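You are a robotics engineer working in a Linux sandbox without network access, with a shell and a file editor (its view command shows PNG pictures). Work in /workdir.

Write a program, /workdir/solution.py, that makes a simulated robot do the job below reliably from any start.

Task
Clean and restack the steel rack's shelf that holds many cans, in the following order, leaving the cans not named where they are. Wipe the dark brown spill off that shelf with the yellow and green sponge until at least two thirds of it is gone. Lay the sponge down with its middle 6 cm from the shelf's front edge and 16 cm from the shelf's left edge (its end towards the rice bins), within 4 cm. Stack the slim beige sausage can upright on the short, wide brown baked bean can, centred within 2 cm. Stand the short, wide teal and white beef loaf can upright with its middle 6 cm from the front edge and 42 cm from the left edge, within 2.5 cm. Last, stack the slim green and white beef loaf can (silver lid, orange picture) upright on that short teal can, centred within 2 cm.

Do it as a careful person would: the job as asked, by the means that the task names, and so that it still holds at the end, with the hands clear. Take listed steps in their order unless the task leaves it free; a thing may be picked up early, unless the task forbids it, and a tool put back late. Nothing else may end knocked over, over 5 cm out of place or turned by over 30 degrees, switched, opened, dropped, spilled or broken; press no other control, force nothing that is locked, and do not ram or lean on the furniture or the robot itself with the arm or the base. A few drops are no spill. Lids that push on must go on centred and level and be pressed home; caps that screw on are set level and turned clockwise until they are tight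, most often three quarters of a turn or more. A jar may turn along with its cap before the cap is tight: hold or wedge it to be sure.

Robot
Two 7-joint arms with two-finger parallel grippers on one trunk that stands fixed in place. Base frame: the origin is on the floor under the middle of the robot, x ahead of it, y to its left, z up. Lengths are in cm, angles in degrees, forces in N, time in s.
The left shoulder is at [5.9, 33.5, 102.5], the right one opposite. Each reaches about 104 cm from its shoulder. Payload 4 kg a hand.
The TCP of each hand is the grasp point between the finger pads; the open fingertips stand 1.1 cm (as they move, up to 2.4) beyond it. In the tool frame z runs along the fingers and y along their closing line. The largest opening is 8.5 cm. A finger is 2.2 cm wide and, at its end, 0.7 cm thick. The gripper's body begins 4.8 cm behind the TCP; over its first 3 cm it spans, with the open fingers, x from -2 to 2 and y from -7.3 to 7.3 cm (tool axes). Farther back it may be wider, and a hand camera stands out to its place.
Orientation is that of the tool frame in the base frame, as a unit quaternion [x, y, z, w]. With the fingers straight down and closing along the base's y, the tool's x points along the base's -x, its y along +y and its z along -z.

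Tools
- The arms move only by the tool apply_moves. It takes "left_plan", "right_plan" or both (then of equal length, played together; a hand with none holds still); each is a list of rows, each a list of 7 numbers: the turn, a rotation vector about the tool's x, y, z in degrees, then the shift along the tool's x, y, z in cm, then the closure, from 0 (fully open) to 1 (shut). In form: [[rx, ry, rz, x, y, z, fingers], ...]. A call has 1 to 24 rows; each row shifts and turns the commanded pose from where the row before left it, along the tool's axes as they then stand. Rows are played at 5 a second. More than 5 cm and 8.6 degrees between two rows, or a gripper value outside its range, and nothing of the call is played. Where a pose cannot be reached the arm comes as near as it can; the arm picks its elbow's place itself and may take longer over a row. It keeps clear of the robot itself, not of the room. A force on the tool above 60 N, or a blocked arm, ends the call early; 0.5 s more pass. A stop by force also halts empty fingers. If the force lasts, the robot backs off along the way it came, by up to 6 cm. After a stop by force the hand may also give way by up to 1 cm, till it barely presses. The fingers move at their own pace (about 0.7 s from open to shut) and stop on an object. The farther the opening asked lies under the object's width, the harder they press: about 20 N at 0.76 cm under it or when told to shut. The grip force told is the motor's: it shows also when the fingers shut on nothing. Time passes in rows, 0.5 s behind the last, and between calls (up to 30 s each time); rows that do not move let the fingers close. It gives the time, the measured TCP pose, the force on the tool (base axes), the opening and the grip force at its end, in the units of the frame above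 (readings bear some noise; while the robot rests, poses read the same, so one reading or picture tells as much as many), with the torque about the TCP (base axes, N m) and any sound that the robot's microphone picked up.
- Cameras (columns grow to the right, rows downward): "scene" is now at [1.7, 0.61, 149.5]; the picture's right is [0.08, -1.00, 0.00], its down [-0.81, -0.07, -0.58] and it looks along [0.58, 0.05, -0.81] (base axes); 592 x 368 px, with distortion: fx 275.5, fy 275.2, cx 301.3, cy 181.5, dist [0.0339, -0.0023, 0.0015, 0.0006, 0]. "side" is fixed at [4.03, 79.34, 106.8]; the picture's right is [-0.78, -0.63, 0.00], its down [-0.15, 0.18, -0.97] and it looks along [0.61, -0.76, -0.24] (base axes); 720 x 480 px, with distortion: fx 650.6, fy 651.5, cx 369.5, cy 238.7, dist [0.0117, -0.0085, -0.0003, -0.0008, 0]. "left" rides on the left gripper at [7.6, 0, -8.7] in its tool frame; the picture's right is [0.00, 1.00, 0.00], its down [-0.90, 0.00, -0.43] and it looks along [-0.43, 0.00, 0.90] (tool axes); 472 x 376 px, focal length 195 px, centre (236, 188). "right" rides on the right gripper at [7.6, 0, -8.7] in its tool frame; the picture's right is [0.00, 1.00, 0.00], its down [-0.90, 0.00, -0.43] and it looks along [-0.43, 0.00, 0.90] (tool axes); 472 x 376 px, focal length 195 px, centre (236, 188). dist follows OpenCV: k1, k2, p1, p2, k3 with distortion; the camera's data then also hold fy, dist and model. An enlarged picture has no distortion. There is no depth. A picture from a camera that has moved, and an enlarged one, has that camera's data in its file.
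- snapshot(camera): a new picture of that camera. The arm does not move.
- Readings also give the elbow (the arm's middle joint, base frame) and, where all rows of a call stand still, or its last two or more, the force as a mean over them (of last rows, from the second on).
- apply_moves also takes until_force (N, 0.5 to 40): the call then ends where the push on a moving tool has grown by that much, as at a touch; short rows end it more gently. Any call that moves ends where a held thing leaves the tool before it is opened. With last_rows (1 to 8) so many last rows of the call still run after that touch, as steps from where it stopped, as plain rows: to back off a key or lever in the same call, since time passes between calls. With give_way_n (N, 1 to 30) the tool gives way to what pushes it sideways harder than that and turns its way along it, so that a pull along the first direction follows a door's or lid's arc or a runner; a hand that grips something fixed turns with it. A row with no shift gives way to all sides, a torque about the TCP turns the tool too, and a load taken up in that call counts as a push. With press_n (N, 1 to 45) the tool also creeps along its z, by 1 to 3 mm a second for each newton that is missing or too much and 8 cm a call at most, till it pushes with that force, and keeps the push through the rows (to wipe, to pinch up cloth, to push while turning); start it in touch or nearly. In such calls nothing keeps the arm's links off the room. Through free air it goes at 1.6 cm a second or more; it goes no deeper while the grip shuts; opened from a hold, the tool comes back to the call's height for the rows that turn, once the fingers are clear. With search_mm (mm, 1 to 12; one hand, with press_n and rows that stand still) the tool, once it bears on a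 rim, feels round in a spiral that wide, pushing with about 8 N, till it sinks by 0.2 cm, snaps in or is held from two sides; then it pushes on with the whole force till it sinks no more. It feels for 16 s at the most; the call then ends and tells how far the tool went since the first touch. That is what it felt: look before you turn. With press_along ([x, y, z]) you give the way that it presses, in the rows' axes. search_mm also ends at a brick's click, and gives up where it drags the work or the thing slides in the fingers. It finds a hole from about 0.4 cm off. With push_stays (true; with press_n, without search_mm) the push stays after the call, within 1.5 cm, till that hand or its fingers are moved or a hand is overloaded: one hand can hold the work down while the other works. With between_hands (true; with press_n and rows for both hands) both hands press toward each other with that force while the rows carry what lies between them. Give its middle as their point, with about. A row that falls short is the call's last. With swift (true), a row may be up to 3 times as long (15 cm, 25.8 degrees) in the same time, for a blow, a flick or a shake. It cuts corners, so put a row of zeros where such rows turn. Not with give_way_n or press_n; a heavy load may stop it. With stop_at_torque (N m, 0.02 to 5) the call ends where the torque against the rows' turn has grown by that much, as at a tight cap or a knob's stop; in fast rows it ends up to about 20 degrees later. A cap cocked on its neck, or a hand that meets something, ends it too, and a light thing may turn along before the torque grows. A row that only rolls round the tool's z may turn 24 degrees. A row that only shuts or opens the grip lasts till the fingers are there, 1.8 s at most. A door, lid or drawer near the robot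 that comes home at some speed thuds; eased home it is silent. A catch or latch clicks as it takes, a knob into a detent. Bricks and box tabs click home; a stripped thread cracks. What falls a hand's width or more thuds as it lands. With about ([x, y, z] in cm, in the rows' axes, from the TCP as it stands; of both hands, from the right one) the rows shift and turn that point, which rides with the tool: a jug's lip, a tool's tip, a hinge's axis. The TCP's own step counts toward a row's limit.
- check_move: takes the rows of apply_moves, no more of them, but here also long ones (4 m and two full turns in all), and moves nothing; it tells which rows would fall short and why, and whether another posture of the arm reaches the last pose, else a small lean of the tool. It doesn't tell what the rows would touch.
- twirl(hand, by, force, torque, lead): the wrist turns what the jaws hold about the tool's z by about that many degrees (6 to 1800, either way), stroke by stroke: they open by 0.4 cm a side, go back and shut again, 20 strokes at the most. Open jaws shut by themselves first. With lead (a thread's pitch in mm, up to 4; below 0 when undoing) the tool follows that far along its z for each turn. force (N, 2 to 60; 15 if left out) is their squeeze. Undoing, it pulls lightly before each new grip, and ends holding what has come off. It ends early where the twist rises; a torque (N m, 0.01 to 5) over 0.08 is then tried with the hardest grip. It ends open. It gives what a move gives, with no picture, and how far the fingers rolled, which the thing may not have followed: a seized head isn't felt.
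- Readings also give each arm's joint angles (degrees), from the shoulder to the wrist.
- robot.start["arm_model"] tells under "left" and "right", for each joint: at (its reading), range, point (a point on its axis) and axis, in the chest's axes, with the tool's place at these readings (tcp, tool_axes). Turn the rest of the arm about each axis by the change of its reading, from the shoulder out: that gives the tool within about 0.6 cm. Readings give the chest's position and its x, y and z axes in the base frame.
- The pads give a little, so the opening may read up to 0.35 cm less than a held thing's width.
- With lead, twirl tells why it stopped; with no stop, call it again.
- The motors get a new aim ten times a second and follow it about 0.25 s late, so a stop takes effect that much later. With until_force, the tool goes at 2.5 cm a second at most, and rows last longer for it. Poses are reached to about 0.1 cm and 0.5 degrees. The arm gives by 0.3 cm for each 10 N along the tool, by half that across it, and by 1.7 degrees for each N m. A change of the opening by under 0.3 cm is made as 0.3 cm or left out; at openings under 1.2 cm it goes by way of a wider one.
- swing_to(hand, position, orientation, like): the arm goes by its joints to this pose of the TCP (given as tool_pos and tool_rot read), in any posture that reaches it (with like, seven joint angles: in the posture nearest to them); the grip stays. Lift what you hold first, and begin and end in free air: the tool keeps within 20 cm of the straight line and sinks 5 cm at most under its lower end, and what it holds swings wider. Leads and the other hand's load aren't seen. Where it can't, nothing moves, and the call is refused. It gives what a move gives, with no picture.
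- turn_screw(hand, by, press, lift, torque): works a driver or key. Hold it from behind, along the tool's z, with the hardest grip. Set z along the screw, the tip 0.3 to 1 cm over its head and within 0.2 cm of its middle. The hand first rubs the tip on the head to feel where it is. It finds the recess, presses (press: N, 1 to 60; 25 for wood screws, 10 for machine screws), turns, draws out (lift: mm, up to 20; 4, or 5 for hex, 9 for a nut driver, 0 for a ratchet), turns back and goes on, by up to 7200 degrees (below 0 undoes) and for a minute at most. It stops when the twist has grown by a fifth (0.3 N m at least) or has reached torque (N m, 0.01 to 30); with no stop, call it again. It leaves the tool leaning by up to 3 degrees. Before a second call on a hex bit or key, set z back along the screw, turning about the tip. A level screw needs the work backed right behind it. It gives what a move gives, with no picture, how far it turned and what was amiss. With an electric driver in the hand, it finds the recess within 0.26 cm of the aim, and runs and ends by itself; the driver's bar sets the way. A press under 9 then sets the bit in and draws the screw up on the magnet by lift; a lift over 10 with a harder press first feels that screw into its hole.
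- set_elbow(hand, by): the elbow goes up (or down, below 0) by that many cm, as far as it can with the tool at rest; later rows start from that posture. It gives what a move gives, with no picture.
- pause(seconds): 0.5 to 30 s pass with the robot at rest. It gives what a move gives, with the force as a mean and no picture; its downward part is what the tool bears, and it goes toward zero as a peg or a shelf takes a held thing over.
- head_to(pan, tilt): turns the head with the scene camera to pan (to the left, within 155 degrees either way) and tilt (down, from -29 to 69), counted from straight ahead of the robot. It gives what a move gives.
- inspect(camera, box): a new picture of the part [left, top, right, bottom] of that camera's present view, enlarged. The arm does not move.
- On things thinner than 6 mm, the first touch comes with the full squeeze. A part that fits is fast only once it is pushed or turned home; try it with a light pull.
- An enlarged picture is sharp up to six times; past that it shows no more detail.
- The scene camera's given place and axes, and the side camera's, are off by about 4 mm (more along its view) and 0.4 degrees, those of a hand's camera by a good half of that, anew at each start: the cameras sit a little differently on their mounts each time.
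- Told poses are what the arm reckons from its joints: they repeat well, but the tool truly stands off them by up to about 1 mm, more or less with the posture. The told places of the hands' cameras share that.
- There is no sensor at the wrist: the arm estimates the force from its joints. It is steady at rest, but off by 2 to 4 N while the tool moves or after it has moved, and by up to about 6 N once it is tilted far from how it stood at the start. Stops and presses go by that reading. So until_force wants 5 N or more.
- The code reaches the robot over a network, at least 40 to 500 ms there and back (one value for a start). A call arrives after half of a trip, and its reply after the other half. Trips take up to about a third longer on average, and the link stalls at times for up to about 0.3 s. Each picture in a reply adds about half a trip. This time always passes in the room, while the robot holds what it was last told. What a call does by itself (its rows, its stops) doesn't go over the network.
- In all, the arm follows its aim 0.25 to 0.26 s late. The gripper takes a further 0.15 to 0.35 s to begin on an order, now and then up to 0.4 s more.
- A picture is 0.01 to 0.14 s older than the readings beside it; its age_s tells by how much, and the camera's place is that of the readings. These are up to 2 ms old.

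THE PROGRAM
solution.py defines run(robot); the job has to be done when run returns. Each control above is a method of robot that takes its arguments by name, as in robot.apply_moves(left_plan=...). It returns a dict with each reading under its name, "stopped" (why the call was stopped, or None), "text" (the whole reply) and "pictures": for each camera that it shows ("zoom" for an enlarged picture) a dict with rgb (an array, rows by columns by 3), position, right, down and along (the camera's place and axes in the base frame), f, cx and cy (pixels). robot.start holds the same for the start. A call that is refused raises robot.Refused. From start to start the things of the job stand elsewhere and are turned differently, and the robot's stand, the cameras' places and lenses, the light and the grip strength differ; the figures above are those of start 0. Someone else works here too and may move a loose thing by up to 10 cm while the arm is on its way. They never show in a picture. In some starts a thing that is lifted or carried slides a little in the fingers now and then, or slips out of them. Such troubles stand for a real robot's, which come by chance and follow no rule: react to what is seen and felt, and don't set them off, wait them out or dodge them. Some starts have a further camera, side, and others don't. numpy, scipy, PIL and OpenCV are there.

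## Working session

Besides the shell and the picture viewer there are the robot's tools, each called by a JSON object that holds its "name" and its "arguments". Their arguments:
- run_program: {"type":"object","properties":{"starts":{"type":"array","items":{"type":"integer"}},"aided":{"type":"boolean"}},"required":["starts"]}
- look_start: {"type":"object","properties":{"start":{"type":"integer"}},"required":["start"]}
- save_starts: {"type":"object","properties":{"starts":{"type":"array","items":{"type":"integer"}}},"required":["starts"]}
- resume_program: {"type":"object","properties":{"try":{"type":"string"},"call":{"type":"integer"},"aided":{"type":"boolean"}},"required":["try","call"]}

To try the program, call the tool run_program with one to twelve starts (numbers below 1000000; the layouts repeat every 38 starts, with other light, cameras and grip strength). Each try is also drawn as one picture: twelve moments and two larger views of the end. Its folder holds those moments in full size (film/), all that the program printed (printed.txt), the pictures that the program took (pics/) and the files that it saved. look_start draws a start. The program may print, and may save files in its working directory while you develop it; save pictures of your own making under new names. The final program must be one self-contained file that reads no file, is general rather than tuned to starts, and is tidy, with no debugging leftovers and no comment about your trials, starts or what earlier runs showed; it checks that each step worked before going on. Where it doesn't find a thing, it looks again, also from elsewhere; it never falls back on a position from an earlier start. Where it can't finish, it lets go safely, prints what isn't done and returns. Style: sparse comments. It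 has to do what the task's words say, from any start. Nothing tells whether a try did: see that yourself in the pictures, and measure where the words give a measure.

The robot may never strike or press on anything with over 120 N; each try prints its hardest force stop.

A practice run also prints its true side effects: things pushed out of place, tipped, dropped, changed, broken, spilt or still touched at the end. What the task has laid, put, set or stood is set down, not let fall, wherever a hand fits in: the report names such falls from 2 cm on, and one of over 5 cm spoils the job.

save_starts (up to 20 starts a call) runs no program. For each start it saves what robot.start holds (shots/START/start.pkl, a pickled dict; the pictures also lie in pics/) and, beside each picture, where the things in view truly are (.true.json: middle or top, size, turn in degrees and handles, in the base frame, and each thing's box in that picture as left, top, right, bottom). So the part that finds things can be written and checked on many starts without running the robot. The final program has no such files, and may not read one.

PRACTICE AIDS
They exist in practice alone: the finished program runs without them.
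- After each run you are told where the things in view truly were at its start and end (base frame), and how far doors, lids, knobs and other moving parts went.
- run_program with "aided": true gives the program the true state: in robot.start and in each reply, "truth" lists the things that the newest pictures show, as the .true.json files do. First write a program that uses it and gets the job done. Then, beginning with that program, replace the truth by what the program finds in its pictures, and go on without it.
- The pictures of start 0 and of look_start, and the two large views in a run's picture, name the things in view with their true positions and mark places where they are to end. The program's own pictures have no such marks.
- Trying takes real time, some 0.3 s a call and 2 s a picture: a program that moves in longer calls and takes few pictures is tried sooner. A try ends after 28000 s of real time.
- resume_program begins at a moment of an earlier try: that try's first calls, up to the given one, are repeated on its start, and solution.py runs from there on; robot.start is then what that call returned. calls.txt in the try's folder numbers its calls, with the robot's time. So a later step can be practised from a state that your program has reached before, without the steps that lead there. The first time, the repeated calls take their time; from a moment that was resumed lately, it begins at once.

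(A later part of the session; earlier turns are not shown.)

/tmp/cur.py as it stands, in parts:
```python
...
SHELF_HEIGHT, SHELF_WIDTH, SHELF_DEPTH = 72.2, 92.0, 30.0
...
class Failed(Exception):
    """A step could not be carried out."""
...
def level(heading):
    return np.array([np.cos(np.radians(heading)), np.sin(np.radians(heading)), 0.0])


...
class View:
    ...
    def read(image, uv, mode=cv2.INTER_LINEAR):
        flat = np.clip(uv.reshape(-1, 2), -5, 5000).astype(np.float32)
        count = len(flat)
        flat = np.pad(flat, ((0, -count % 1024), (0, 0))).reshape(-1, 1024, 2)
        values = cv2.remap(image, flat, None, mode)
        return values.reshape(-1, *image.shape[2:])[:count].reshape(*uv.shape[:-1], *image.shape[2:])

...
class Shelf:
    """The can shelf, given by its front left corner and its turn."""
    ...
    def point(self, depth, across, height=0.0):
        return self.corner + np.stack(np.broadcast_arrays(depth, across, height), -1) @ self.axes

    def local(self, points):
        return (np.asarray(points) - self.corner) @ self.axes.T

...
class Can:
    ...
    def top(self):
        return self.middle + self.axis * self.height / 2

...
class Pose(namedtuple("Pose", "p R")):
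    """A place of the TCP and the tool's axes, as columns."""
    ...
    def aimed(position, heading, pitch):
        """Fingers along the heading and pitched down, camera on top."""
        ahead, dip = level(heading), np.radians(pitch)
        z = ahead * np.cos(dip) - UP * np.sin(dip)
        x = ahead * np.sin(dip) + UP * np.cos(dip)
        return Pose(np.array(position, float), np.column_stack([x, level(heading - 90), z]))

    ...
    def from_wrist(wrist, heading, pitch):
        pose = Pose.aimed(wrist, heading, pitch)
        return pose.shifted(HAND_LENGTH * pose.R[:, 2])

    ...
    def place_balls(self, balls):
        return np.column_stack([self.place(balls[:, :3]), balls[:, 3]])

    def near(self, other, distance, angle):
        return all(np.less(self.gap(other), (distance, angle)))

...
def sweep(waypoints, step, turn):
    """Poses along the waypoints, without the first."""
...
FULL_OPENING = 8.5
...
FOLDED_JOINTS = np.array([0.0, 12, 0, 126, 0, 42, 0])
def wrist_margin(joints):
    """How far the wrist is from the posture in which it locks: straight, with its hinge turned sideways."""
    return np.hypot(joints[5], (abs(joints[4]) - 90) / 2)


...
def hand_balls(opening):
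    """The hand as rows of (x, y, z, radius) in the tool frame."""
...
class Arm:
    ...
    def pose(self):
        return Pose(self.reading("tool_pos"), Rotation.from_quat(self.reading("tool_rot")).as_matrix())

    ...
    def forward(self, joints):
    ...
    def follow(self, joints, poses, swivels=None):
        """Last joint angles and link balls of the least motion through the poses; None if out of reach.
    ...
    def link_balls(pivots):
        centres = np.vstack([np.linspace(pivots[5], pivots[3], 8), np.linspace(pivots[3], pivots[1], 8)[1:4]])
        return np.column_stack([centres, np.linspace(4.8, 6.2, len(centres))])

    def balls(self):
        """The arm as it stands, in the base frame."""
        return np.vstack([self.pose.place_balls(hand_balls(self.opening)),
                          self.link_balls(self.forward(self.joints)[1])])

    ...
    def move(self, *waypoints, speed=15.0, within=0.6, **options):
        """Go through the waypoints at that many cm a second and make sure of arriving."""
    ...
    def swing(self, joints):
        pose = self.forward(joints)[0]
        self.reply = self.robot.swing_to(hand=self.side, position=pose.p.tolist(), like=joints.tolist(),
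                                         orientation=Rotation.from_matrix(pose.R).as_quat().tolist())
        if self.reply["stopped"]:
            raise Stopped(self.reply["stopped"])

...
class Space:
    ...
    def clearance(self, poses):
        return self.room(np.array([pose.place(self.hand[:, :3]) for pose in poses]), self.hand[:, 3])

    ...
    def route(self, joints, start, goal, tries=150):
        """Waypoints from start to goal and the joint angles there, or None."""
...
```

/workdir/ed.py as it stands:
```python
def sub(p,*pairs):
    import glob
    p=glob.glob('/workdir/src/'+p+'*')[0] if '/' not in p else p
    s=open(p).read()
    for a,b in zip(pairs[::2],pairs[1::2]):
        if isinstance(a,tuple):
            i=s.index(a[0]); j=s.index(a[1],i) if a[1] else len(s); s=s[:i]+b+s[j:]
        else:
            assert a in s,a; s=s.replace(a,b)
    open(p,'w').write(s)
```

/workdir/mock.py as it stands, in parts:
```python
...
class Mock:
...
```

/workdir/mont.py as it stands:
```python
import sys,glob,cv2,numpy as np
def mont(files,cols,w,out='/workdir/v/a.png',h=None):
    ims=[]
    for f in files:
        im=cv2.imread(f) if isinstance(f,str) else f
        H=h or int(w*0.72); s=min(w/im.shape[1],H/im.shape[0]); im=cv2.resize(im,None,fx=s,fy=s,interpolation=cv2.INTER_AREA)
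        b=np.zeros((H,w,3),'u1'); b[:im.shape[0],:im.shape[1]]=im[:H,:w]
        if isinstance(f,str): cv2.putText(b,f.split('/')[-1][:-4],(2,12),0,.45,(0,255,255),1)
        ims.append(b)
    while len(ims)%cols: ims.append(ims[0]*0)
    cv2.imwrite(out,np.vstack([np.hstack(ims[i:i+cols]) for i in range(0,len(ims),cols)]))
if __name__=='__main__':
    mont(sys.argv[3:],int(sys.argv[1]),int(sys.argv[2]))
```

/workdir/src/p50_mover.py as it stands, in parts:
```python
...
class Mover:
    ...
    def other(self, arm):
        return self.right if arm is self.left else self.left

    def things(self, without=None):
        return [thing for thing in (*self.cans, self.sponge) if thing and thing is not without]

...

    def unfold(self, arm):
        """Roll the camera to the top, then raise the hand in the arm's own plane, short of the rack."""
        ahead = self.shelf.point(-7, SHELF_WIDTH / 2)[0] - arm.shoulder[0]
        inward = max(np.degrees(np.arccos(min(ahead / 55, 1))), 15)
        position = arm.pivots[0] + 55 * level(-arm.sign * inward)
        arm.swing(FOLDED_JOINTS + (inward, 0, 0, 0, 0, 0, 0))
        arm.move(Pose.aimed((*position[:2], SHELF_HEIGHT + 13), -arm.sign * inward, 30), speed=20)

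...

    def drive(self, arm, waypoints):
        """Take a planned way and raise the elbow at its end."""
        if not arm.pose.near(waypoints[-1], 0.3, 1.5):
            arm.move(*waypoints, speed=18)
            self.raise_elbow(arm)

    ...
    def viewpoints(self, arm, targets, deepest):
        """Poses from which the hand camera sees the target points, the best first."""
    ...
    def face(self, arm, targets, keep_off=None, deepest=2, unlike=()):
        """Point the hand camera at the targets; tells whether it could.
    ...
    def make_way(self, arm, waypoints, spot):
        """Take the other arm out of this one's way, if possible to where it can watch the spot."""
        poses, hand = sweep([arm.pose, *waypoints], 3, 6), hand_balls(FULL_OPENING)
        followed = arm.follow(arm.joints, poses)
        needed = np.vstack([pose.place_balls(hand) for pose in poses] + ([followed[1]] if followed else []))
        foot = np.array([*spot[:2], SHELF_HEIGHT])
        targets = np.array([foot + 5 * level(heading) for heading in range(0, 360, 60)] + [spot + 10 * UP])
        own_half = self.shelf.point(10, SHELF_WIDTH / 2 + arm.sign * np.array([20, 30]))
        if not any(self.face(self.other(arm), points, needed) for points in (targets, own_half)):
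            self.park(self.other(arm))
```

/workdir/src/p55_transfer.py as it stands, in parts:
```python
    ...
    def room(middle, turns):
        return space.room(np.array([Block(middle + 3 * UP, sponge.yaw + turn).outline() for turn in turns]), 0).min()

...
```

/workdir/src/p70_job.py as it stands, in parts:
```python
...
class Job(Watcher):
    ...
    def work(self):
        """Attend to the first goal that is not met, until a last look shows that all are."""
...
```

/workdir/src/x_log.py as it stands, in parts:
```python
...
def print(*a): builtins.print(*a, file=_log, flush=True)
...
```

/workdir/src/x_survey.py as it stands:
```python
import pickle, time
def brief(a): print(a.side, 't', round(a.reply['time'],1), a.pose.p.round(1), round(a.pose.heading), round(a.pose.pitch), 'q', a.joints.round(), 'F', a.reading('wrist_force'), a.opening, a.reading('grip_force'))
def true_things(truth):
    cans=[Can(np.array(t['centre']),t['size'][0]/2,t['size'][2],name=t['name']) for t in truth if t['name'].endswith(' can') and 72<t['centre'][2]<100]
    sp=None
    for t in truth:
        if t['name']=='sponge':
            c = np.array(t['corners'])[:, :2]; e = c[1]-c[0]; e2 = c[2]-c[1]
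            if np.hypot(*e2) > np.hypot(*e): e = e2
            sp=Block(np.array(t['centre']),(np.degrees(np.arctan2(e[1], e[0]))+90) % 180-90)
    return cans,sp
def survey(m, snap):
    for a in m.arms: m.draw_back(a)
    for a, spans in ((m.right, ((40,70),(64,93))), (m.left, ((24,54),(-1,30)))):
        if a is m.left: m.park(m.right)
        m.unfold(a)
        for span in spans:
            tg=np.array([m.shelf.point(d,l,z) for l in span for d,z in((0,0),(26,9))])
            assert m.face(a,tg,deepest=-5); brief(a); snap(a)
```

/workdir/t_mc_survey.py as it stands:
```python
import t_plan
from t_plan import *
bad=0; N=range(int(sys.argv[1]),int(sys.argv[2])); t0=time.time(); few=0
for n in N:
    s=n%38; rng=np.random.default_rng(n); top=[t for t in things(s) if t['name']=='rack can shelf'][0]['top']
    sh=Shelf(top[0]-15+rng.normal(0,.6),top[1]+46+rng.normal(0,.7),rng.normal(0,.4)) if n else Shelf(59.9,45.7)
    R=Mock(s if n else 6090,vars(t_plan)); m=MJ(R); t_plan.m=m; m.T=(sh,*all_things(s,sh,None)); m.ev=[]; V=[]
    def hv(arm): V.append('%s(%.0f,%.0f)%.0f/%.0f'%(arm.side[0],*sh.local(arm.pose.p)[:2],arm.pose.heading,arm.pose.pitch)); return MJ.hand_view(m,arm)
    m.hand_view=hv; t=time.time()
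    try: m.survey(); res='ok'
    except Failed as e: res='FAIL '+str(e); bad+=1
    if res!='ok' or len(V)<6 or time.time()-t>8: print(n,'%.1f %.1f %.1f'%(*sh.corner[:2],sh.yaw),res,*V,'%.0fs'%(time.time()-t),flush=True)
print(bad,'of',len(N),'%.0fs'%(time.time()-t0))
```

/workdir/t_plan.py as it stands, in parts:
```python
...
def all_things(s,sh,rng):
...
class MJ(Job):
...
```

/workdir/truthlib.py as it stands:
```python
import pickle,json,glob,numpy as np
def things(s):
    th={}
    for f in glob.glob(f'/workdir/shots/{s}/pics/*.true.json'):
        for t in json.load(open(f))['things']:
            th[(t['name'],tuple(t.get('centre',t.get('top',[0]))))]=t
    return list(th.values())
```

```bash
cd /workdir && cat src/p55_transfer.py; cat t_plan.py; cat t_6090.py
```

```text
# The hand takes the approach and looks, then goes through the moves; the later poses and the spot
# tell where it will work after that.
Plan = namedtuple("Plan", "opening approach moves later spot")
Landing = namedtuple("Landing", "carry down away spot")

LIFT, STACKING_LIFTS = 1.8, (3.0, 2.2, 1.4)
SPONGE_GRIP, TWIST_OPENING = 4.4, 3.4


def awkwardness(arm, pose, room):
    return 1.5 * np.exp(-room / 0.6) + ((pose.heading - 0.7 * arm.bearing(pose.p)) / 70) ** 2


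def loaded_space(mover, arm, pose, held, without=None, headway=0.0):
    """The room for a hand that holds a thing and keeps that much headway over the cans."""
    points = (held.outline() - pose.p) @ pose.R
    opening, slack = (SPONGE_GRIP, 0.6) if isinstance(held, Block) else (2 * held.radius, 0.3)
    space = mover.workspace(arm, opening, without, np.column_stack([points, np.full(len(points), slack)]))
    space.things = [replace(thing, height=thing.height + 2 * headway) if isinstance(thing, Can) else thing
                    for thing in space.things]
    return space


def plan_landing(mover, arm, joints, start, held, spots, without=None):
    """How to bring a thing, held as it is at start, upright onto the first of the spots that can be had."""
    tilt = np.cross(held.axis, UP)
    righting = turn_about(unit(tilt), np.degrees(np.arctan2(np.linalg.norm(tilt), held.axis[2])))
    empty = mover.workspace(arm, FULL_OPENING, without)
    retreats = [(6, 5), (1, 5)] if isinstance(held, Block) else [(held.radius + 5, 0), (held.radius + 2.5, 2)]
    for spot, lift in itertools.product(spots, STACKING_LIFTS if spots[0][2] > SHELF_HEIGHT + 1 else [LIFT]):
        loaded = loaded_space(mover, arm, start, held, without, lift - 0.8 if lift != LIFT else 0.0)
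        there, found = start.turned(righting, held.foot).shifted(spot - held.foot), []
        for turn in range(-120, 121, 8):
            down = there.turned(turn_about(UP, turn), spot)
            away = next(filter(empty.within_reach, (down.backed(*retreat) for retreat in retreats)), None)
            if away and empty.within_reach(down) and loaded.clearance([down.shifted(lift * UP)])[0] > 0:
                room = empty.clearance([down, away]).min()
                if room > 0:
                    cost = awkwardness(arm, down, room) + abs(turn) / 300 - apart(away.p, down.p) / 15
                    found.append((cost, down, away))
        for _, down, away in sorted(found, key=lambda entry: entry[0])[:4]:
            route = loaded.route(joints, start, down.shifted(lift * UP), tries=20)
            if route and empty.passable(route[1], [down, away]) is not None:
                return Landing(route[0], down, away, spot)
    return None


def reachable(mover, arm, thing, choices, limit=60):
    """Of the choices (cost, opening, standoff, moves), those that the arm can carry out, the best first.

    Each comes as (opening, approach, moves, last joint angles)."""
    def cost(choice):
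        return choice[0] + 0.15 * (not arm.pose.near(choice[2], 1.5, 4))

    for _, opening, standoff, moves in sorted(choices, key=cost)[:limit]:
        route = mover.workspace(arm, opening).route(arm.joints, arm.pose, standoff, tries=15)
        if route:
            space = mover.workspace(arm, opening, thing)
            joints = space.passable(space.elbow_up(route[1], standoff), [standoff, *moves])
            if joints is not None:
                yield opening, route[0], moves, joints


def side_grasps(mover, arm, can, tight):
    """Ways to take a can between level pads; the tight ones leave little play, or use only the fingertips."""
    plays, shorts, pitches, headings = (1.8, 3.1), (0,), (13, 20, 27, 35), range(-66, 67, 6)
    if tight:
        plays, shorts = ((0.65,), (0.8, 1.35)) if mover.brush else ((1.0,), (0, 0.9))
        pitches, headings = (*pitches, 45), range(-72, 73, 4)
    for opening in {min(2 * can.radius + play, FULL_OPENING) for play in plays}:
        space, hand = mover.workspace(arm, opening, can), hand_balls(opening)
        for heading, pitch, below, short in itertools.product(headings, pitches, (4.3, 3.5, 2.7, 1.9), shorts):
            grasp = Pose.aimed(can.top - below * UP, heading, pitch).backed(short)
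            if (not space.within_reach(grasp) or space.clearance([grasp])[0] < 0
                    or (can.distance(grasp.place(hand[:, :3])) - hand[:, 3]).min() < 0.35 * min(*plays, 1)):
                continue
            for standoff in filter(space.within_reach, (grasp.backed(8, 2), grasp.backed(5.5, 3), grasp.backed(3, 5))):
                room = space.clearance(standoff.towards(grasp, np.linspace(0, 1, 5))).min()
                if room > 0:
                    cost = awkwardness(arm, grasp, room) + pitch / 50 - 0.2 * below - 0.2 * opening + short / 2
                    yield cost, opening, standoff, [grasp]
                    break


def plan_can(mover, arm, can, spots):
    for tight in (False, True):
        tried = Counter()
        for opening, approach, moves, joints in reachable(mover, arm, can, side_grasps(mover, arm, can, tight)):
            lifted = moves[-1].shifted(LIFT * UP)
            kind = round(lifted.pitch), round(lifted.p[2], 1)
            tried[kind] += 1
            if tried[kind] <= 2 and len(tried) <= 4:
                landing = plan_landing(mover, arm, joints, lifted, can.carried(moves[-1], lifted), spots, can)
                if landing:
                    return Plan(opening, approach, moves, [*landing.carry, landing.down, landing.away], landing.spot)
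    return None


def tips_at(point, heading, pitch, opening):
    """The pose that puts the lowest edge of the fingertips at the point."""
    pose = Pose.aimed(point, heading, pitch)
    return pose.shifted(-pose.R @ (-1.1, 0, fingertip(opening)))


def sponge_standoff(space, pose, lift):
    poses = (pose.backed(back, lift) for back in (6, 3))
    return next((pose for pose in poses if space.within_reach(pose, 0.3) and space.clearance([pose])[0] > 0), None)


def sponge_grasps(mover, arm, sponge):
    """Ways to take the sponge across its width."""
    space = mover.workspace(arm, FULL_OPENING, mover.sponge)
    for skew, pitch, ahead in itertools.product((0, -5, 5, -10, 10), (45, 38, 32), (0.6, -0.8)):
        heading = half_turn(sponge.yaw + skew)
        grasp = tips_at(sponge.foot + ahead * level(heading) + 0.7 * UP, heading, pitch, SPONGE_GRIP)
        standoff, moves = sponge_standoff(space, grasp, 5), [grasp.backed(1, 2.8), grasp]
        if abs(heading) < 70 and standoff and space.within_reach(moves[0], 0.5):
            room = space.clearance(moves).min()
            if room > 0.2:
                yield (awkwardness(arm, grasp, room) + (skew / 14) ** 2 - pitch / 60 - ahead / 5,
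                       FULL_OPENING, standoff, moves)


def sponge_shifts(mover, arm, sponge):
    """Slides along the sponge's length and turns after them that make it easier to take, the best first."""
    space, found = mover.workspace(arm, TWIST_OPENING, sponge), []

    def room(middle, turns):
        return space.room(np.array([Block(middle + 3 * UP, sponge.yaw + turn).outline() for turn in turns]), 0).min()

    for slide, turn in itertools.product((0, -3, 3, -6, 6, -9, 9), (0, -30, 30, -45, 45, -60, 60)):
        there = Block(sponge.middle + slide * level(sponge.yaw), sponge.yaw + turn)
        depths = mover.shelf.local([sponge.middle, there.middle])[:, 0]
        free = room(there.middle, np.linspace(0, 1.1 * turn, 4))
        if (not (slide or turn) or depths[1] < min(3.0, depths[0] - 1) or free < -0.3
                or room((sponge.middle + there.middle) / 2, [0]) < min(0, room(sponge.middle, [0]))):
            continue
        ease = min((choice[0] for choice in sponge_grasps(mover, arm, there)),
                   default=8 - min(room(there.middle, range(0, 180, 30)), 3))
        found.append((ease + abs(slide) / 8 + abs(turn) / 90 + np.exp(-free / 0.6) + (half_turn(there.yaw) / 60) ** 2,
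                      there.middle - sponge.middle, turn))
    return [entry[1:] for entry in sorted(found, key=lambda entry: entry[0])]


def sponge_twists(mover, arm, sponge, slide, turn):
    """Ways to slide and turn the sponge under the pressing fingertips; it lags behind them."""
    space = mover.workspace(arm, TWIST_OPENING, sponge)
    touch = sponge.foot + (SPONGE_SIZE[2] - 0.7) * UP + (0 if turn else 2 * unit(slide))
    for heading, pitch in itertools.product(range(-66, 67, 6), (50, 42, 35)):
        press = tips_at(touch, heading, pitch, TWIST_OPENING)
        turned = [press.shifted(slide).turned(turn_about(UP, angle), sponge.middle + slide)
                  for angle in np.linspace(0, turn + 10 * np.sign(turn), 4)]
        standoff = sponge_standoff(space, press, 3)
        moves = [press.shifted(2 * UP), press, *turned, turned[-1].shifted(3 * UP)]
        if standoff and abs(turned[-1].heading) < 70 and all(map(space.within_reach, moves)):
            room = space.clearance(moves).min()
            if room > 0.2:
                yield (awkwardness(arm, press, room) + awkwardness(arm, turned[-1], room) - pitch / 60,
                       TWIST_OPENING, standoff, moves)


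def plan_sponge(mover, arm, sponge, spot):
    """A plan to take the sponge or, where the hand does not fit round it, to turn it first."""
    for opening, approach, moves, _ in reachable(mover, arm, sponge, sponge_grasps(mover, arm, sponge)):
        return Plan(opening, approach, moves, [], spot)
    for slide, turn in sponge_shifts(mover, arm, sponge):
        twists = sponge_twists(mover, arm, sponge, slide, turn)
        for opening, approach, moves, _ in reachable(mover, arm, sponge, twists, 8):
            return Plan(opening, approach, moves, [], spot)
    return None


def plan_strokes(mover, arm, stained):
    """The way to the start of a stroke along the shelf over the stained points, and the stroke's end."""
    shelf, held, found = mover.shelf, arm.cargo, []
    space = loaded_space(mover, arm, arm.pose, held)
    depths, spans = shelf.local(stained)[:, :2].T
    stations = np.arange(spans.min() - 4, spans.max() + 4.5, 1.0)
    for yaw, shift in itertools.product(range(-40, 41, 10), (0, -1, 1, -2.5, 2.5)):
        turned = arm.pose.turned(turn_about(UP, half_turn(shelf.yaw + yaw - held.yaw)), held.foot)
        depth = max((depths.min() + depths.max()) / 2 + shift, 3.5)
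        poses = [turned.shifted(foot - held.foot) for foot in shelf.point(depth, stations, LIFT)]
        free = (space.clearance(poses) > 0.3) & [space.within_reach(pose, 0.5) for pose in poses]
        for is_free, run in itertools.groupby(zip(free, poses), key=lambda pair: pair[0]):
            run = [pose for _, pose in run]
            if is_free and len(run) > 5:
                reached = [held.carried(arm.pose, pose).distance(stained + (LIFT + 1) * UP) < -0.5 for pose in run]
                cost = (abs(yaw) / 300 + abs(shift) / 40 + awkwardness(arm, run[0], 9) / 10
                        - np.any(reached, 0).mean() - len(run) / 100)
                found.append((cost, *sorted((run[0], run[-1]), key=lambda pose: apart(pose.p, arm.pose.p))))
    for _, first, last in sorted(found, key=lambda entry: entry[0])[:12]:
        route = space.route(arm.joints, arm.pose, first, tries=60)
        if route and space.passable(route[1], [first, last]) is not None:
            return route[0], last
    return None
import sys,time,glob,traceback
from mock import *
for f in sorted(glob.glob('src/p[0-7]*.py'))+['src/x_survey.py']: exec(compile(open(f).read(),f,'exec'))
np.set_printoptions(precision=0,suppress=True,linewidth=200)
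NM={'sau':SAUSAGE,'bak':BEANS,'fam':TEAL,'sma':GREEN}
def all_things(s,sh,rng):
    cans,sp=true_things(things(s)); cans=[replace(c,name=NM[c.name[:3]]) for c in cans if c.name[:3] in NM]
    for n,d,l in ((SAUSAGE,11.2,69.8),(TEAL,14.5,76.7),(GREEN,16,30),(BEANS,16,57)):
        if n not in [c.name for c in cans]: cans.append(Can(sh.point(d,l,CAN_SIZES[n][1]/2),*CAN_SIZES[n],name=n))
    for d,l in ((17.3,41.4),(23.4,35),(22.9,19.1),(24.1,46),(16.7,6.5),(23.6,73.2),(23.3,10.9)): cans.append(Can(sh.point(d,l,4.4),2.7,8.8))
    cans.append(Can(sh.point(24.2,86.7,2.9),2.8,5.8)); note=''
    if rng:
        t=(cans[:4]+[sp])[rng.integers(5)]; p=t.middle.copy()
        for _ in range(200):
            t.middle=p+rng.uniform(4,10)*level(rng.uniform(0,360)); L=sh.local(t.outline())
            if L[:,0].min()>0.3 and L[:,0].max()<29 and L[:,1].min()>3.5 and L[:,1].max()<88.5 and min(o.distance(t.outline()).min() for o in cans+[sp] if o is not t)>1.5 and t.distance(sh.point(6,42,2))>4.5: break
        else: t.middle=p
        note=f'{t.name[:5]}{sh.local(t.middle)[:2]}'
    return cans,sp,note
class MJ(Job):
    def locate_shelf(s): s.shelf=s.T[0]
    def hand_view(s,arm,**k): return namedtuple('V','eye')(arm.pose.place(arm.lens))
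    def head_view(s): return None
    def take_stock(s,v): s.cans,s.sponge=(s.cans,s.sponge) if s.cans else s.T[1:3]; s.ev.append(f'v{len(v)}')
    def look_round(s): s.survey(); s.spill=s.stained=np.linalg.norm(s.shelf.grid(.25)-s.shelf.point(6,42),axis=-1)<3.5
    def glance(s,a): return []
    def check_cargo(s,a): pass
    def cargo_view(s,a): return None
    def make_room(s,p): s.ev.append('ROOM'); super().make_room(p)
    def release(s,a,t,w): s.ev.append('>%.0f,%.0f'%tuple(s.shelf.local(t.middle)[:2])); super().release(a,t,w)
    def park(s,a): s.ev.append('P'+a.side[0]); super().park(a)
    def reach(s,n,mp):
        r=super().reach(n,mp); p=r[2]; g=p.moves[-1]
        s.ev.append(f'{n[:2]}{r[0].side[0].upper()}{g.heading:.0f}/{g.pitch:.0f}'+(f'<{p.moves[1].heading:.0f},{apart(p.moves[1].p,p.moves[2].p):.0f}' if p.opening<4 else '' if p.opening>8 else 'n')); return r
Failed.__init__=lambda s,t:(Exception.__init__(s,t),m.ev.append('!'+str(t).replace('no free way','')[:28]))[0]
refine_shelf=lambda v,s:s
confirm=lambda v,c:True
stains=lambda v,sh,t:(np.zeros(sh.grid(.25).shape[:2],bool),True)
Arm.grips=lambda s,t:True
def td(s,d): s.move(s.pose.shifted(-d*UP)); return True
Arm.touch_down=td
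if __name__=='__main__':
  for s in map(int,sys.argv[1:]):
    R=Mock(s%38,globals()); top=[t for t in things(s%38) if t['name']=='rack can shelf'][0]['top']; m=MJ(R); sh=Shelf(top[0]-15,top[1]+46)
    m.T=(sh,*all_things(s%38,sh,np.random.default_rng(s) if s>37 else None)); m.ev=[]; t=time.time(); m.ATTEMPTS=4
    try:
        m.work()
        res='ok'
    except Failed as e: res='FAIL '+str(e)
    print(s,int(sh.corner[0]+.1),m.T[3],res,' '.join(m.ev),'%.0fs %.0fs'%(time.time()-t,R.state['time']),flush=True)

import json
from t_plan import *
import t_plan
def pic(p):
    j=json.load(open(p[:-4]+'.json')); j['rgb']=cv2.imread(p)[...,::-1]; return j
P=sorted(glob.glob('runs/021_start6090/pics/*.png'))
sc=[pic(p) for p in P if 'scene' in p]; print({k:v for k,v in sc[0].items() if k!='rgb'})
sh,match=find_shelf([View(p) for p in sc]); print(sh.corner.tolist(),sh.yaw,match)
for p in P:
    if 'right' in p:
        j=pic(p); print(p[-14:],j['position'],j['along'])
```

```bash
cd /workdir && export OMP_NUM_THREADS=1 && python - <<'E'
from ed import sub
sub('p50',
('    def unfold(self, arm):','    def drive('),
'''    def inward(self, arm):
        """How far an arm has to turn inwards for its raised hand to stay short of the rack."""
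        ahead = self.shelf.point(-7, SHELF_WIDTH / 2)[0] - arm.shoulder[0]
        return max(np.degrees(np.arccos(min(ahead / 55, 1))), 15)

    def raised(self, arm):
        heading = -arm.sign * self.inward(arm)
        return Pose.aimed((*(arm.pivots[0] + 55 * level(heading))[:2], SHELF_HEIGHT + 13), heading, 30)

    def unfold(self, arm):
        """Roll the camera to the top, then raise the hand in the arm's own plane."""
        arm.swing(FOLDED_JOINTS + (self.inward(arm), 0, 0, 0, 0, 0, 0))
        arm.move(self.raised(arm), speed=20)

    def park(self, arm):
        """Turn the hand outwards, away from the rack and from the other arm, if need be by way of a second pose."""
        goal, space = Pose.from_wrist(arm.shoulder + (29, -arm.sign * 3, 6), arm.sign * 88, 14), self.space(arm)
        hubs = itertools.chain((arm.pose, self.raised(arm)), self.viewpoints(arm, self.own_half(arm), -2))
        for hub, tries in zip(hubs, [1500, 500] + [50] * 30):
            first = ([], arm.joints) if arm.pose.near(hub, 0.3, 1.5) else space.route(arm.joints, arm.pose, hub, tries)
            second = first and space.route(first[1], hub, goal, tries)
            if second:
                self.drive(arm, first[0] + second[0])
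                return
        raise Failed(f"no free way for the {arm.side} arm")

    def own_half(self, arm):
        return self.shelf.point(10, SHELF_WIDTH / 2 + arm.sign * np.array([20, 30]))

''',
'''        own_half = self.shelf.point(10, SHELF_WIDTH / 2 + arm.sign * np.array([20, 30]))
        if not any(self.face(self.other(arm), points, needed) for points in (targets, own_half)):
            self.park(self.other(arm))''',
'''        other = self.other(arm)
        if not any(self.face(other, points, needed) for points in (targets, self.own_half(other))):
            self.park(other)''')
sub('p50',"SHELF_WIDTH / 2 + arm.sign * np.array([20, 30]))","SHELF_WIDTH / 2 - arm.sign * np.array([20, 30]))")
E
(python t_mc_survey.py 0 130 > /tmp/a.txt 2>&1 &  python t_mc_survey.py 130 260 > /tmp/b.txt 2>&1; wait); cat /tmp/a.txt /tmp/b.txt; cat mock.py
```

```text
0 of 130 203s
0 of 130 202s
"""kinematic stand-in for the robot"""
import pickle,numpy as np
from truthlib import things
class Mock:
    class Refused(Exception): pass
    def __init__(s,seed,G):
        s.G=G; s.start=pickle.load(open(f'/workdir/shots/{seed}/start.pkl','rb')); s.start['truth']=things(seed)
        s.state={k:v for k,v in s.start.items() if k!='pictures'}; s.arms={k:G['Arm'](s,k) for k in('left','right')}; s.calls=0; s.hook=None; s.log=[]
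    def apply_moves(s,left_plan=None,right_plan=None,**kw):
        G=s.G; Rotation=G['Rotation']; s.calls+=1; s.state['stopped']=None
        for side,plan in (('left',left_plan),('right',right_plan)):
            if not plan: continue
            assert len(plan)<=24
            a=s.arms[side]; a.reply=s.state; pose=a.pose; q=a.joints
            for row in plan:
                assert np.linalg.norm(row[3:6])<=5 and (np.linalg.norm(row[:3])<=8.6 or (np.linalg.norm(row[:2])<1e-6 and abs(row[2])<=24)),row
                pose=G['Pose'](pose.p+pose.R@row[3:6],pose.R@Rotation.from_rotvec(row[:3],degrees=True).as_matrix())
                for _ in range(8):
                    now,P,X=a.forward(q); e=np.r_[pose.p-now.p,30*Rotation.from_matrix(pose.R@now.R.T).as_rotvec()]
                    if e@e<1e-4: break
                    J=np.vstack([np.cross(X,now.p-P).T,30*X.T]); q=np.clip(q+np.degrees(J.T@np.linalg.solve(J@J.T+np.eye(6),e)),*a.limits.T)
                now=a.forward(q)[0]
                s.state.update({side+'_tool_pos':now.p,side+'_tool_rot':Rotation.from_matrix(now.R).as_quat(),side+'_joint angles':q,side+'_opening':8.5*(1-row[6])})
                s.state['time']+=0.2
                if s.hook and s.hook(side,now,row,kw): break
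            s.log.append((side,q))
        s.state['time']+=0.8
        return dict(s.state)
    def pause(s,seconds): s.state['time']+=seconds; return dict(s.state)
    def head_to(s,**k): return dict(s.state)
    def put(s,side,q):
        now=s.arms[side].forward(q)[0]
        s.state.update({side+'_tool_pos':now.p,side+'_tool_rot':s.G['Rotation'].from_matrix(now.R).as_quat(),side+'_joint angles':q,'stopped':None}); s.state['time']+=2; s.calls+=1
        return dict(s.state)
    def swing_to(s,hand,position,orientation,like): return s.put(hand,np.array(like))
    def set_elbow(s,hand,by):
        a=s.arms[hand]; a.reply=s.state; q=a.joints; z=a.forward(q)[1][3,2]; pose=a.pose
        for q3 in np.linspace(q[2],0,30)[1:]:
            f=a.follow(q,[pose],[q3])
            if f is None: break
            q=f[0]
            if a.forward(q)[1][3,2]>z+by-0.2: break
        return s.put(hand,q)
```

```bash
cd /workdir && export OMP_NUM_THREADS=1 && cat t_wipe.py && python t_wipe.py v/wipe.png runs/021_*
```

```text
import sys,glob,cv2
from mont import mont
ims=[]
for d in sys.argv[2:]:
    P=sorted(glob.glob(d+'/pics/*.png'))
    k=[i for i,p in enumerate(P) if p.endswith('scene.png')][-1]
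    for p in (P[k-3],P[k-2]):
        im=cv2.imread(p)[:280]; cv2.putText(im,d.split('start')[-1]+' '+p.split('/')[-1][:3],(4,24),0,.8,(0,255,255),2); ims.append(im)
mont(ims,6,300,sys.argv[1],178)
```

View /workdir/v/wipe.png

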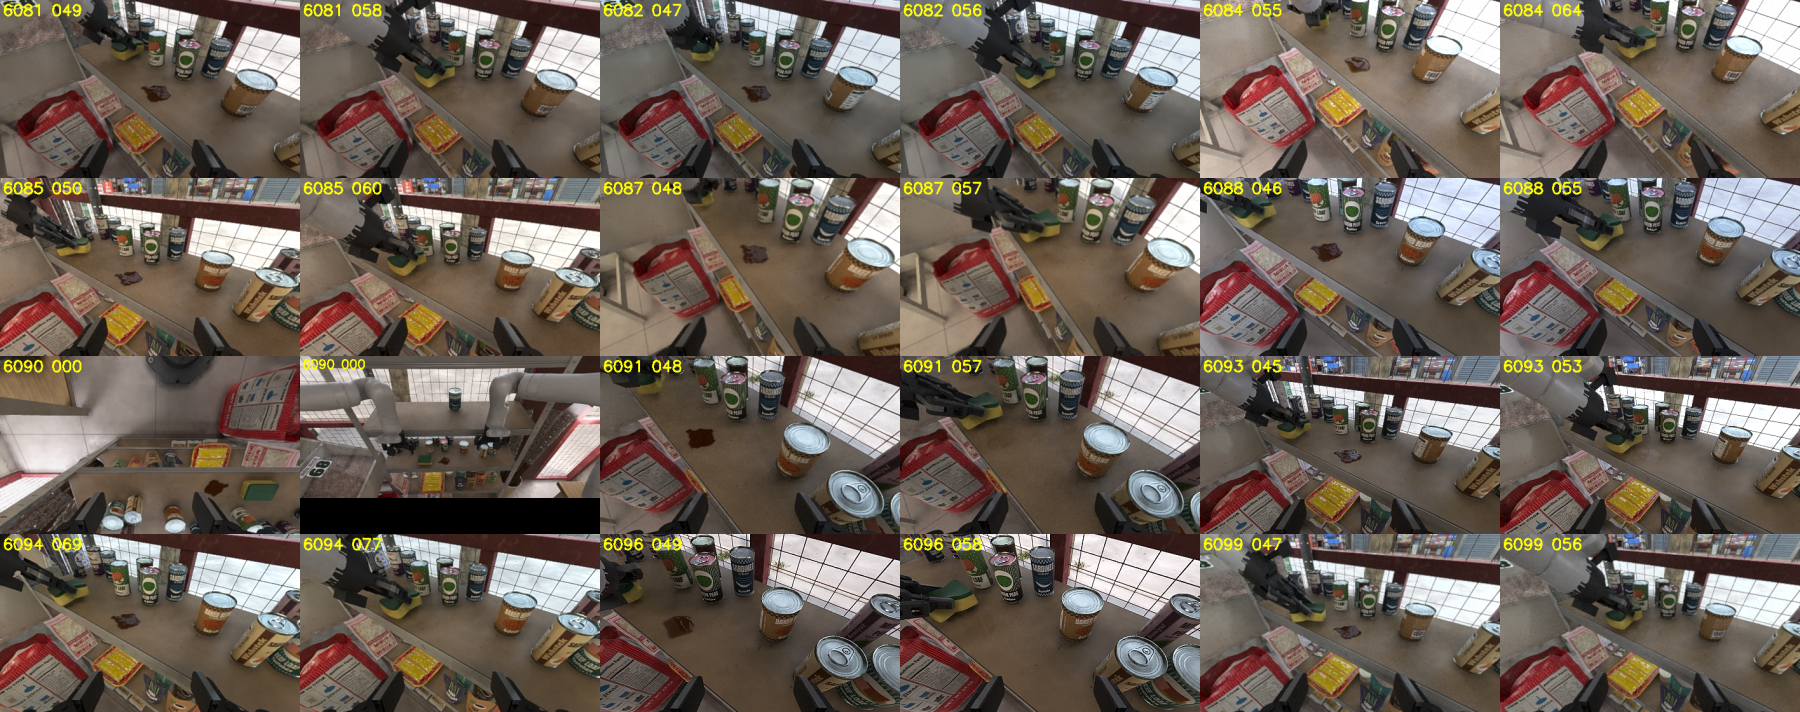

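```bash
cd /workdir && export OMP_NUM_THREADS=1 && cat > t_mc_full.py <<'E'
import t_plan
from t_plan import *
bad=0; N=range(int(sys.argv[1]),int(sys.argv[2])); t0=time.time()
for n in N:
    s=n%38; rng=np.random.default_rng(n); top=[t for t in things(s) if t['name']=='rack can shelf'][0]['top']
    true=Shelf(top[0]-15,top[1]+46)
    sh=Shelf(top[0]-15+rng.normal(0,.5),top[1]+46+rng.normal(0,.6),rng.normal(0,.3))
    R=Mock(s,vars(t_plan)); m=MJ(R); t_plan.m=m; m.T=(sh,*all_things(s,true,rng if n%3==0 else None)); m.ev=[]; m.ATTEMPTS=5
    for c in m.T[1]+[m.T[2]]: c.middle=c.middle+rng.normal(0,(.25,.25,0))
    t=time.time()
    try: m.work(); res='ok'
    except Failed as e: res='FAIL '+str(e); bad+=1
    if res!='ok' or any(e[0]=='!' or e=='ROOM' for e in m.ev) or m.ev[-1]!='v4': print(n,s,int(true.corner[0]+.1),m.T[3],res,' '.join(m.ev),'%.0fs'%(time.time()-t),flush=True)
print(bad,'of',len(N),'%.0fs'%(time.time()-t0))
E
(timeout 3000 python t_mc_full.py 1000 1114 > /tmp/a.txt 2>&1 &  timeout 3000 python t_mc_full.py 1114 1228 > /tmp/b.txt 2>&1; wait); cat /tmp/a.txt /tmp/b.txt
```

```text
Still running in the background as job /tmp/bash_jobs.1000/3133ad99b917 (pid 8536).
```

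```bash
sleep 400; cat /tmp/a.txt /tmp/b.txt
```

```text
1019 31 50  ok Pr v6 spL-28/35<42,0 spL0/38 >6,16 saR-18/13 >15,60 teR0/20 >6,42 grL-12/20 >6,42 v3 32s
1035 9 70 baked[21. 58.] FAIL no free way for the right arm Pr v6 spL46/42<-24,0 Pr ! for the right arm Pr ! for the right arm Pr ! for the right arm Pr ! for the right arm Pr ! for the right arm ! for the right arm 313s
1037 11 50  ok Pr v6 spL59/38 >6,16 saR-24/13 >16,61 teR6/20 >6,42 grL-12/13 >6,42 v3 22s
1047 21 50 spong[ 4. 22.] ok Pr v6 spL28/50<-42,0 spL-31/45 >6,16 saR-30/13 >17,58 teR0/20 >6,42 grL-18/13 >6,42 v3 23s
1059 33 65 sausa[19. 66.] ok Pr v6 spL41/45 >6,16 ! to take the sausage can ROOM saR30/27n >6,54 saR12/13 >16,58 teR0/20 >6,42 grL-18/13 >6,42 v4 17s
1114 12 50  ok Pr v6 spL25/50<-30,0 spL-19/45 >6,16 saR-24/13 >16,61 teR0/20 >6,42 grL-18/13 >6,42 v3 22s
1123 21 50  ok Pr v6 spL22/42<-48,0 spL-31/45 >6,16 saR-36/13 >17,58 teR0/20 >6,42 grL-18/13 >6,42 v3 22s
1133 31 50  ok Pr v6 spL-28/35<42,0 spL0/38 >6,16 saR-24/13n >15,61 teR0/20 >6,42 grL-12/13 >6,42 v3 26s
1151 11 50  ok Pr v6 spL59/38 >6,16 saR-24/13 >16,61 teR6/20 >6,42 grL-12/13 >6,42 v3 19s
1152 12 50 baked[10. 57.] ok Pr v6 spL31/50<-24,0 spL-19/45 >6,16 saR-18/13n >9,58 teR0/20 >6,42 grL-12/13 >6,42 v3 24s
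1170 30 60 green[26. 27.] FAIL no free way to take the green beef loaf can Pr v6 spL-7/45 >6,16 saR-30/13 >16,56 teR0/20 >6,42 ! to take the green beef loaf ROOM ! to take the green beef loaf ! to take the green beef loaf ROOM ! to take the green beef loaf ! to take the green beef loaf ROOM ! to take the green beef loaf ! to take the green beef loaf ROOM ! to take the green beef loaf ! to take the green beef loaf ! to take the green beef loaf 19s
1171 31 50  ok Pr v6 spL-28/35<42,0 spL0/45 >6,16 saR-18/13 >14,60 teR6/20 >6,42 grL-12/13 >6,42 v3 29s
1189 11 50  ok Pr v6 spL59/32 >6,16 saR-24/13 >17,61 teR0/20 >6,42 grL-12/13 >6,42 v3 22s
1190 12 50  ok Pr v6 spL31/50<-24,0 spL-19/45 >6,16 saR-24/13 >17,60 teR6/20 >6,42 grL-12/13 >6,42 v3 20s
1199 21 50  ok Pr v6 spL22/42<-48,0 spL-31/45 >6,16 saR-36/13 >17,57 teR0/20 >6,42 grL-12/13 >6,42 v3 23s
```

```bash
cd /workdir && export OMP_NUM_THREADS=1 && grep -v " ok " /tmp/a.txt /tmp/b.txt | cut -c1-300; cat > t_dbg.py <<'E'
import t_plan
from t_plan import *
n=int(sys.argv[1])
s=n%38; rng=np.random.default_rng(n); top=[t for t in things(s) if t['name']=='rack can shelf'][0]['top']
true=Shelf(top[0]-15,top[1]+46)
sh=Shelf(top[0]-15+rng.normal(0,.5),top[1]+46+rng.normal(0,.6),rng.normal(0,.3))
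R=Mock(s,vars(t_plan)); m=MJ(R); t_plan.m=m; m.T=(sh,*all_things(s,true,rng if n%3==0 else None)); m.ev=[]; m.ATTEMPTS=5
for c in m.T[1]+[m.T[2]]: c.middle=c.middle+rng.normal(0,(.25,.25,0))
def st(a): return '%s %s h%.0f p%.0f q%s wm%.0f reach%.1f'%(a.side,sh.local(a.pose.p),a.pose.heading,a.pose.pitch,a.joints,wrist_margin(a.joints),np.linalg.norm(a.pose.wrist-a.shoulder))
od=MJ.drive
def drive(s,a,w): od(s,a,w); print('drive',len(w),st(a))
MJ.drive=drive
op=MJ.park
def park(s,a):
    print('park',st(a),'| other',st(s.other(a)),'clear',s.space(a).clearance([a.pose]).round(1).tolist())
    try: op(s,a)
    except Failed: import pickle; raise SystemExit
MJ.park=park
m.work()
print(m.ev)
E
python t_dbg.py 1035
```

```text
/tmp/a.txt:1035 9 70 baked[21. 58.] FAIL no free way for the right arm Pr v6 spL46/42<-24,0 Pr ! for the right arm Pr ! for the right arm Pr ! for the right arm Pr ! for the right arm Pr ! for the right arm ! for the right arm 313s
/tmp/b.txt:1170 30 60 green[26. 27.] FAIL no free way to take the green beef loaf can Pr v6 spL-7/45 >6,16 saR-30/13 >16,56 teR0/20 >6,42 ! to take the green beef loaf ROOM ! to take the green beef loaf ! to take the green beef loaf ROOM ! to take the green beef loaf ! to take the green beef loaf RO
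/tmp/b.txt:1 of 114 1964s
drive 1 right [-6. 52. 10.] h0 p35 q[ 47.  51.   6. 106. -59. -37.  21.] wm40 reach45.6
drive 1 right [-6. 68. 10.] h0 p35 q[ 26.  47.   2. 123. -27. -46.   3.] wm56 reach36.5
drive 1 right [-6. 80. 10.] h-0 p35 q[  7.  47.   2. 129.  -4. -50.  -2.] wm66 reach33.3
park right [-6. 80. 10.] h-0 p35 q[  7.  47.   2. 129.  -4. -50.  -2.] wm66 reach33.3 | other left [-34.  17.  17.] h178 p90 q[   7.   12.    8.  126.   -3.   42. -175.] wm60 reach34.9 clear [2.0]
drive 2 right [-34. 110.  29.] h-88 p14 q[  5.  30.   0. 135. -96. -77.  15.] wm77 reach29.8
drive 1 left [-6. 40. 10.] h-0 p35 q[ 38.  49.   4. 116. -42. -41.  10.] wm47 reach40.7
drive 1 left [-6. 24. 10.] h0 p35 q[ 13.  47.   2. 128. -12. -50.  -1.] wm63 reach34.0
drive 1 left [-6. 12. 10.] h0 p35 q[ -6.  47.   3. 129.  11. -51.  -4.] wm65 reach33.4
drive 6 right [-6. 44. 10.] h12 p35 q[ 45.  53.   0. 101. -51. -35.  25.] wm40 reach47.9
park right [-6. 44. 10.] h12 p35 q[ 45.  53.   0. 101. -51. -35.  25.] wm40 reach47.9 | other left [ 6. 16.  8.] h46 p42 q[ 46.  72.  61.  84. -30.  22. -47.] wm37 reach56.2 clear [0.3]
```

```bash
cd /workdir && export OMP_NUM_THREADS=1 && tail -1 /tmp/a.txt; cat >> t_dbg.py <<'E'
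E
python - <<'E'
import sys; sys.argv=['x','1035']
src=open('t_dbg.py').read().replace("try: op(s,a)","try:\n        if s.cans: raise Failed('x')\n        op(s,a)").replace("m.work()","try: m.work()\nexcept SystemExit: pass")
exec(src)
a=m.right; sp=m.space(a); L=a.link_balls(a.forward(a.joints)[1])
np.set_printoptions(precision=1)
print('link room',sp.room(L[:,:3],L[:,3]))
B=m.left.balls(); H=a.balls(); D=cdist(H[:,:3],B[:,:3])-H[:,3:]-B[:,3]; i,j=np.unravel_index(D.argmin(),D.shape); print(D.min(),i,len(H),j,len(B),H[i],B[j])
print('left links',m.left.link_balls(m.left.forward(m.left.joints)[1]))
for v in itertools.islice(m.viewpoints(a,m.own_half(a),2),5):
    w=[a.pose,v]; g=sp.clearance(w[:1]+sweep(w,1.2,3.5)); f=a.follow(a.joints,sweep(w,3,6))
    print(sh.local(v.p),v.heading,v.pitch,g.min(),f and sp.room(f[1][:,:3],f[1][:,3]))
E
```

```text
1 of 114 2265s
drive 1 right [-6. 52. 10.] h0 p35 q[ 47.  51.   6. 106. -59. -37.  21.] wm40 reach45.6
drive 1 right [-6. 68. 10.] h0 p35 q[ 26.  47.   2. 123. -27. -46.   3.] wm56 reach36.5
drive 1 right [-6. 80. 10.] h-0 p35 q[  7.  47.   2. 129.  -4. -50.  -2.] wm66 reach33.3
park right [-6. 80. 10.] h-0 p35 q[  7.  47.   2. 129.  -4. -50.  -2.] wm66 reach33.3 | other left [-34.  17.  17.] h178 p90 q[   7.   12.    8.  126.   -3.   42. -175.] wm60 reach34.9 clear [2.0]
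drive 2 right [-34. 110.  29.] h-88 p14 q[  5.  30.   0. 135. -96. -77.  15.] wm77 reach29.8
drive 1 left [-6. 40. 10.] h-0 p35 q[ 38.  49.   4. 116. -42. -41.  10.] wm47 reach40.7
drive 1 left [-6. 24. 10.] h0 p35 q[ 13.  47.   2. 128. -12. -50.  -1.] wm63 reach34.0
drive 1 left [-6. 12. 10.] h0 p35 q[ -6.  47.   3. 129.  11. -51.  -4.] wm65 reach33.4
drive 6 right [-6. 44. 10.] h12 p35 q[ 45.  53.   0. 101. -51. -35.  25.] wm40 reach47.9
park right [-6. 44. 10.] h12 p35 q[ 45.  53.   0. 101. -51. -35.  25.] wm40 reach47.9 | other left [ 6. 16.  8.] h46 p42 q[ 46.  72.  61.  84. -30.  22. -47.] wm37 reach56.2 clear [0.3]
['Pr', 'v6', 'spL46/42<-24,0', '!x']
link room -4.568877397005035
-2.068877397005034 58 66 62 66 [ 35.3  -3.8 112.    5.2] [ 34.6   4.7 114.8   5.8]
left links [[ 59.6  17.6 100.7   4.8]
 [ 56.   15.8 102.7   4.9]
 [ 52.4  13.9 104.7   5.1]
 [ 48.9  12.1 106.8   5.2]
 [ 45.3  10.2 108.8   5.4]
 [ 41.7   8.4 110.8   5.5]
 [ 38.2   6.5 112.8   5.6]
 [ 34.6   4.7 114.8   5.8]
 [ 30.6   8.8 113.    5.9]
 [ 26.5  12.9 111.2   6.1]
 [ 22.5  17.  109.5   6.2]]
[ 2. 72. 10.] 12.000000000000007 35.0 0.2651124049213065 -2.2112506032836228
[ 2. 72. 10.] 3.508354649267438e-15 26.0 0.2651124049213065 -2.6850856356080834
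[ 2. 72. 10.] 3.508354649267438e-15 35.0 0.2651124049213065 -2.732848212323195
[ 2. 68. 10.] 3.508354649267438e-15 35.0 0.2651124049213065 -2.874693603179966
[ 2. 68. 10.] 3.508354649267438e-15 26.0 0.2651124049213065 -2.8267341459842354
```

```bash
cd /workdir && export OMP_NUM_THREADS=1 && python - <<'E'
from ed import sub
sub('p50',
('    def make_way(self','        foot = np.array'),
'''    def make_way(self, arm, waypoints, spot):
        """Take the other arm out of this one's way, if possible to where it can watch the spot."""
        other, needed = self.other(arm), arm.swept(waypoints)
''',
'''        other = self.other(arm)
        if not any(''','''        if not any(''')
sub('p40','''    def play(self, rows''','''    def swept(self, waypoints):
        """The balls that the arm takes up on its way; where it could not follow, the elbow is taken as raised."""
        hand, joints, balls = hand_balls(FULL_OPENING), self.joints, []
        for pose in sweep([self.pose, *waypoints], 3, 6):
            joints = (self.follow(joints, [pose]) or self.follow(joints, [pose], [joints[2] / 2]) or [joints])[0]
            balls += [pose.place_balls(hand), self.link_balls(self.forward(joints)[1])]
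        return np.vstack(balls)

    def play(self, rows''')
sub('p45','''        self.robot = np.array([*column, *neck, *(other.balls() + (0, 0, 0, 2.5) if other else ())])
''','''        self.robot = np.array([*column, *neck, *(self.padded(other.balls()) if other else ())])

    def padded(self, balls):
        """The balls with a margin, but none so wide that the arm already stands in it."""
        own = self.arm.balls()
        gaps = (cdist(balls[:, :3], own[:, :3]) - own[:, 3]).min(1)
        return np.column_stack([balls[:, :3], np.minimum(balls[:, 3] + 2.5, gaps - 0.5)])
''')
E
python t_dbg.py 1035 | tail -12
(timeout 3000 python t_mc_full.py 2000 2076 > /tmp/a.txt 2>&1 &  timeout 3000 python t_mc_full.py 2076 2152 > /tmp/b.txt 2>&1; wait); cat /tmp/a.txt /tmp/b.txt | grep -v 'v3 [0-9]*s$'
```

```text
drive 1 left [-2. 28. 10.] h-24 p35 q[  2.  48.   1. 119.  29. -43.  -9.] wm53 reach38.9
drive 1 left [-2. 28. 10.] h-24 p35 q[  2.  48.   1. 119.  29. -43.  -9.] wm53 reach38.9
drive 1 left [-2. 28. 10.] h-24 p35 q[  2.  48.   1. 119.  29. -43.  -9.] wm53 reach38.9
drive 1 right [-2. 56. 10.] h36 p18 q[ 16.  61.   2. 115.  23. -69.  -4.] wm76 reach40.8
drive 1 right [-2. 56. 10.] h36 p18 q[ 16.  61.   2. 115.  23. -69.  -4.] wm76 reach40.8
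drive 1 right [-2. 56. 10.] h36 p18 q[ 16.  61.   2. 115.  23. -69.  -4.] wm76 reach40.8
drive 1 right [-2. 56. 10.] h36 p18 q[ 16.  61.   2. 115.  23. -69.  -4.] wm76 reach40.8
drive 1 right [-6. 60. 10.] h0 p35 q[ 40.  49.   7. 116. -41. -39.   7.] wm46 reach40.6
drive 1 right [-6. 68. 10.] h0 p35 q[ 28.  47.   5. 123. -25. -45.   1.] wm55 reach36.5
drive 1 left [-6. 32. 10.] h-0 p35 q[ 23.  47.  -3. 123. -29. -47.   7.] wm56 reach36.6
drive 1 left [-6. 24. 10.] h0 p35 q[ 10.  47.  -2. 128. -14. -50.   4.] wm63 reach34.0
['Pr', 'v6', 'spL46/42<-24,0', 'spL-6/45', '>6,16', 'saR-36/13', '>22,58', 'teR0/20', '>6,42', 'grL-12/13', '>6,42', 'v4']
Still running in the background as job /tmp/bash_jobs.1000/1c18de15d465 (pid 9126).
```

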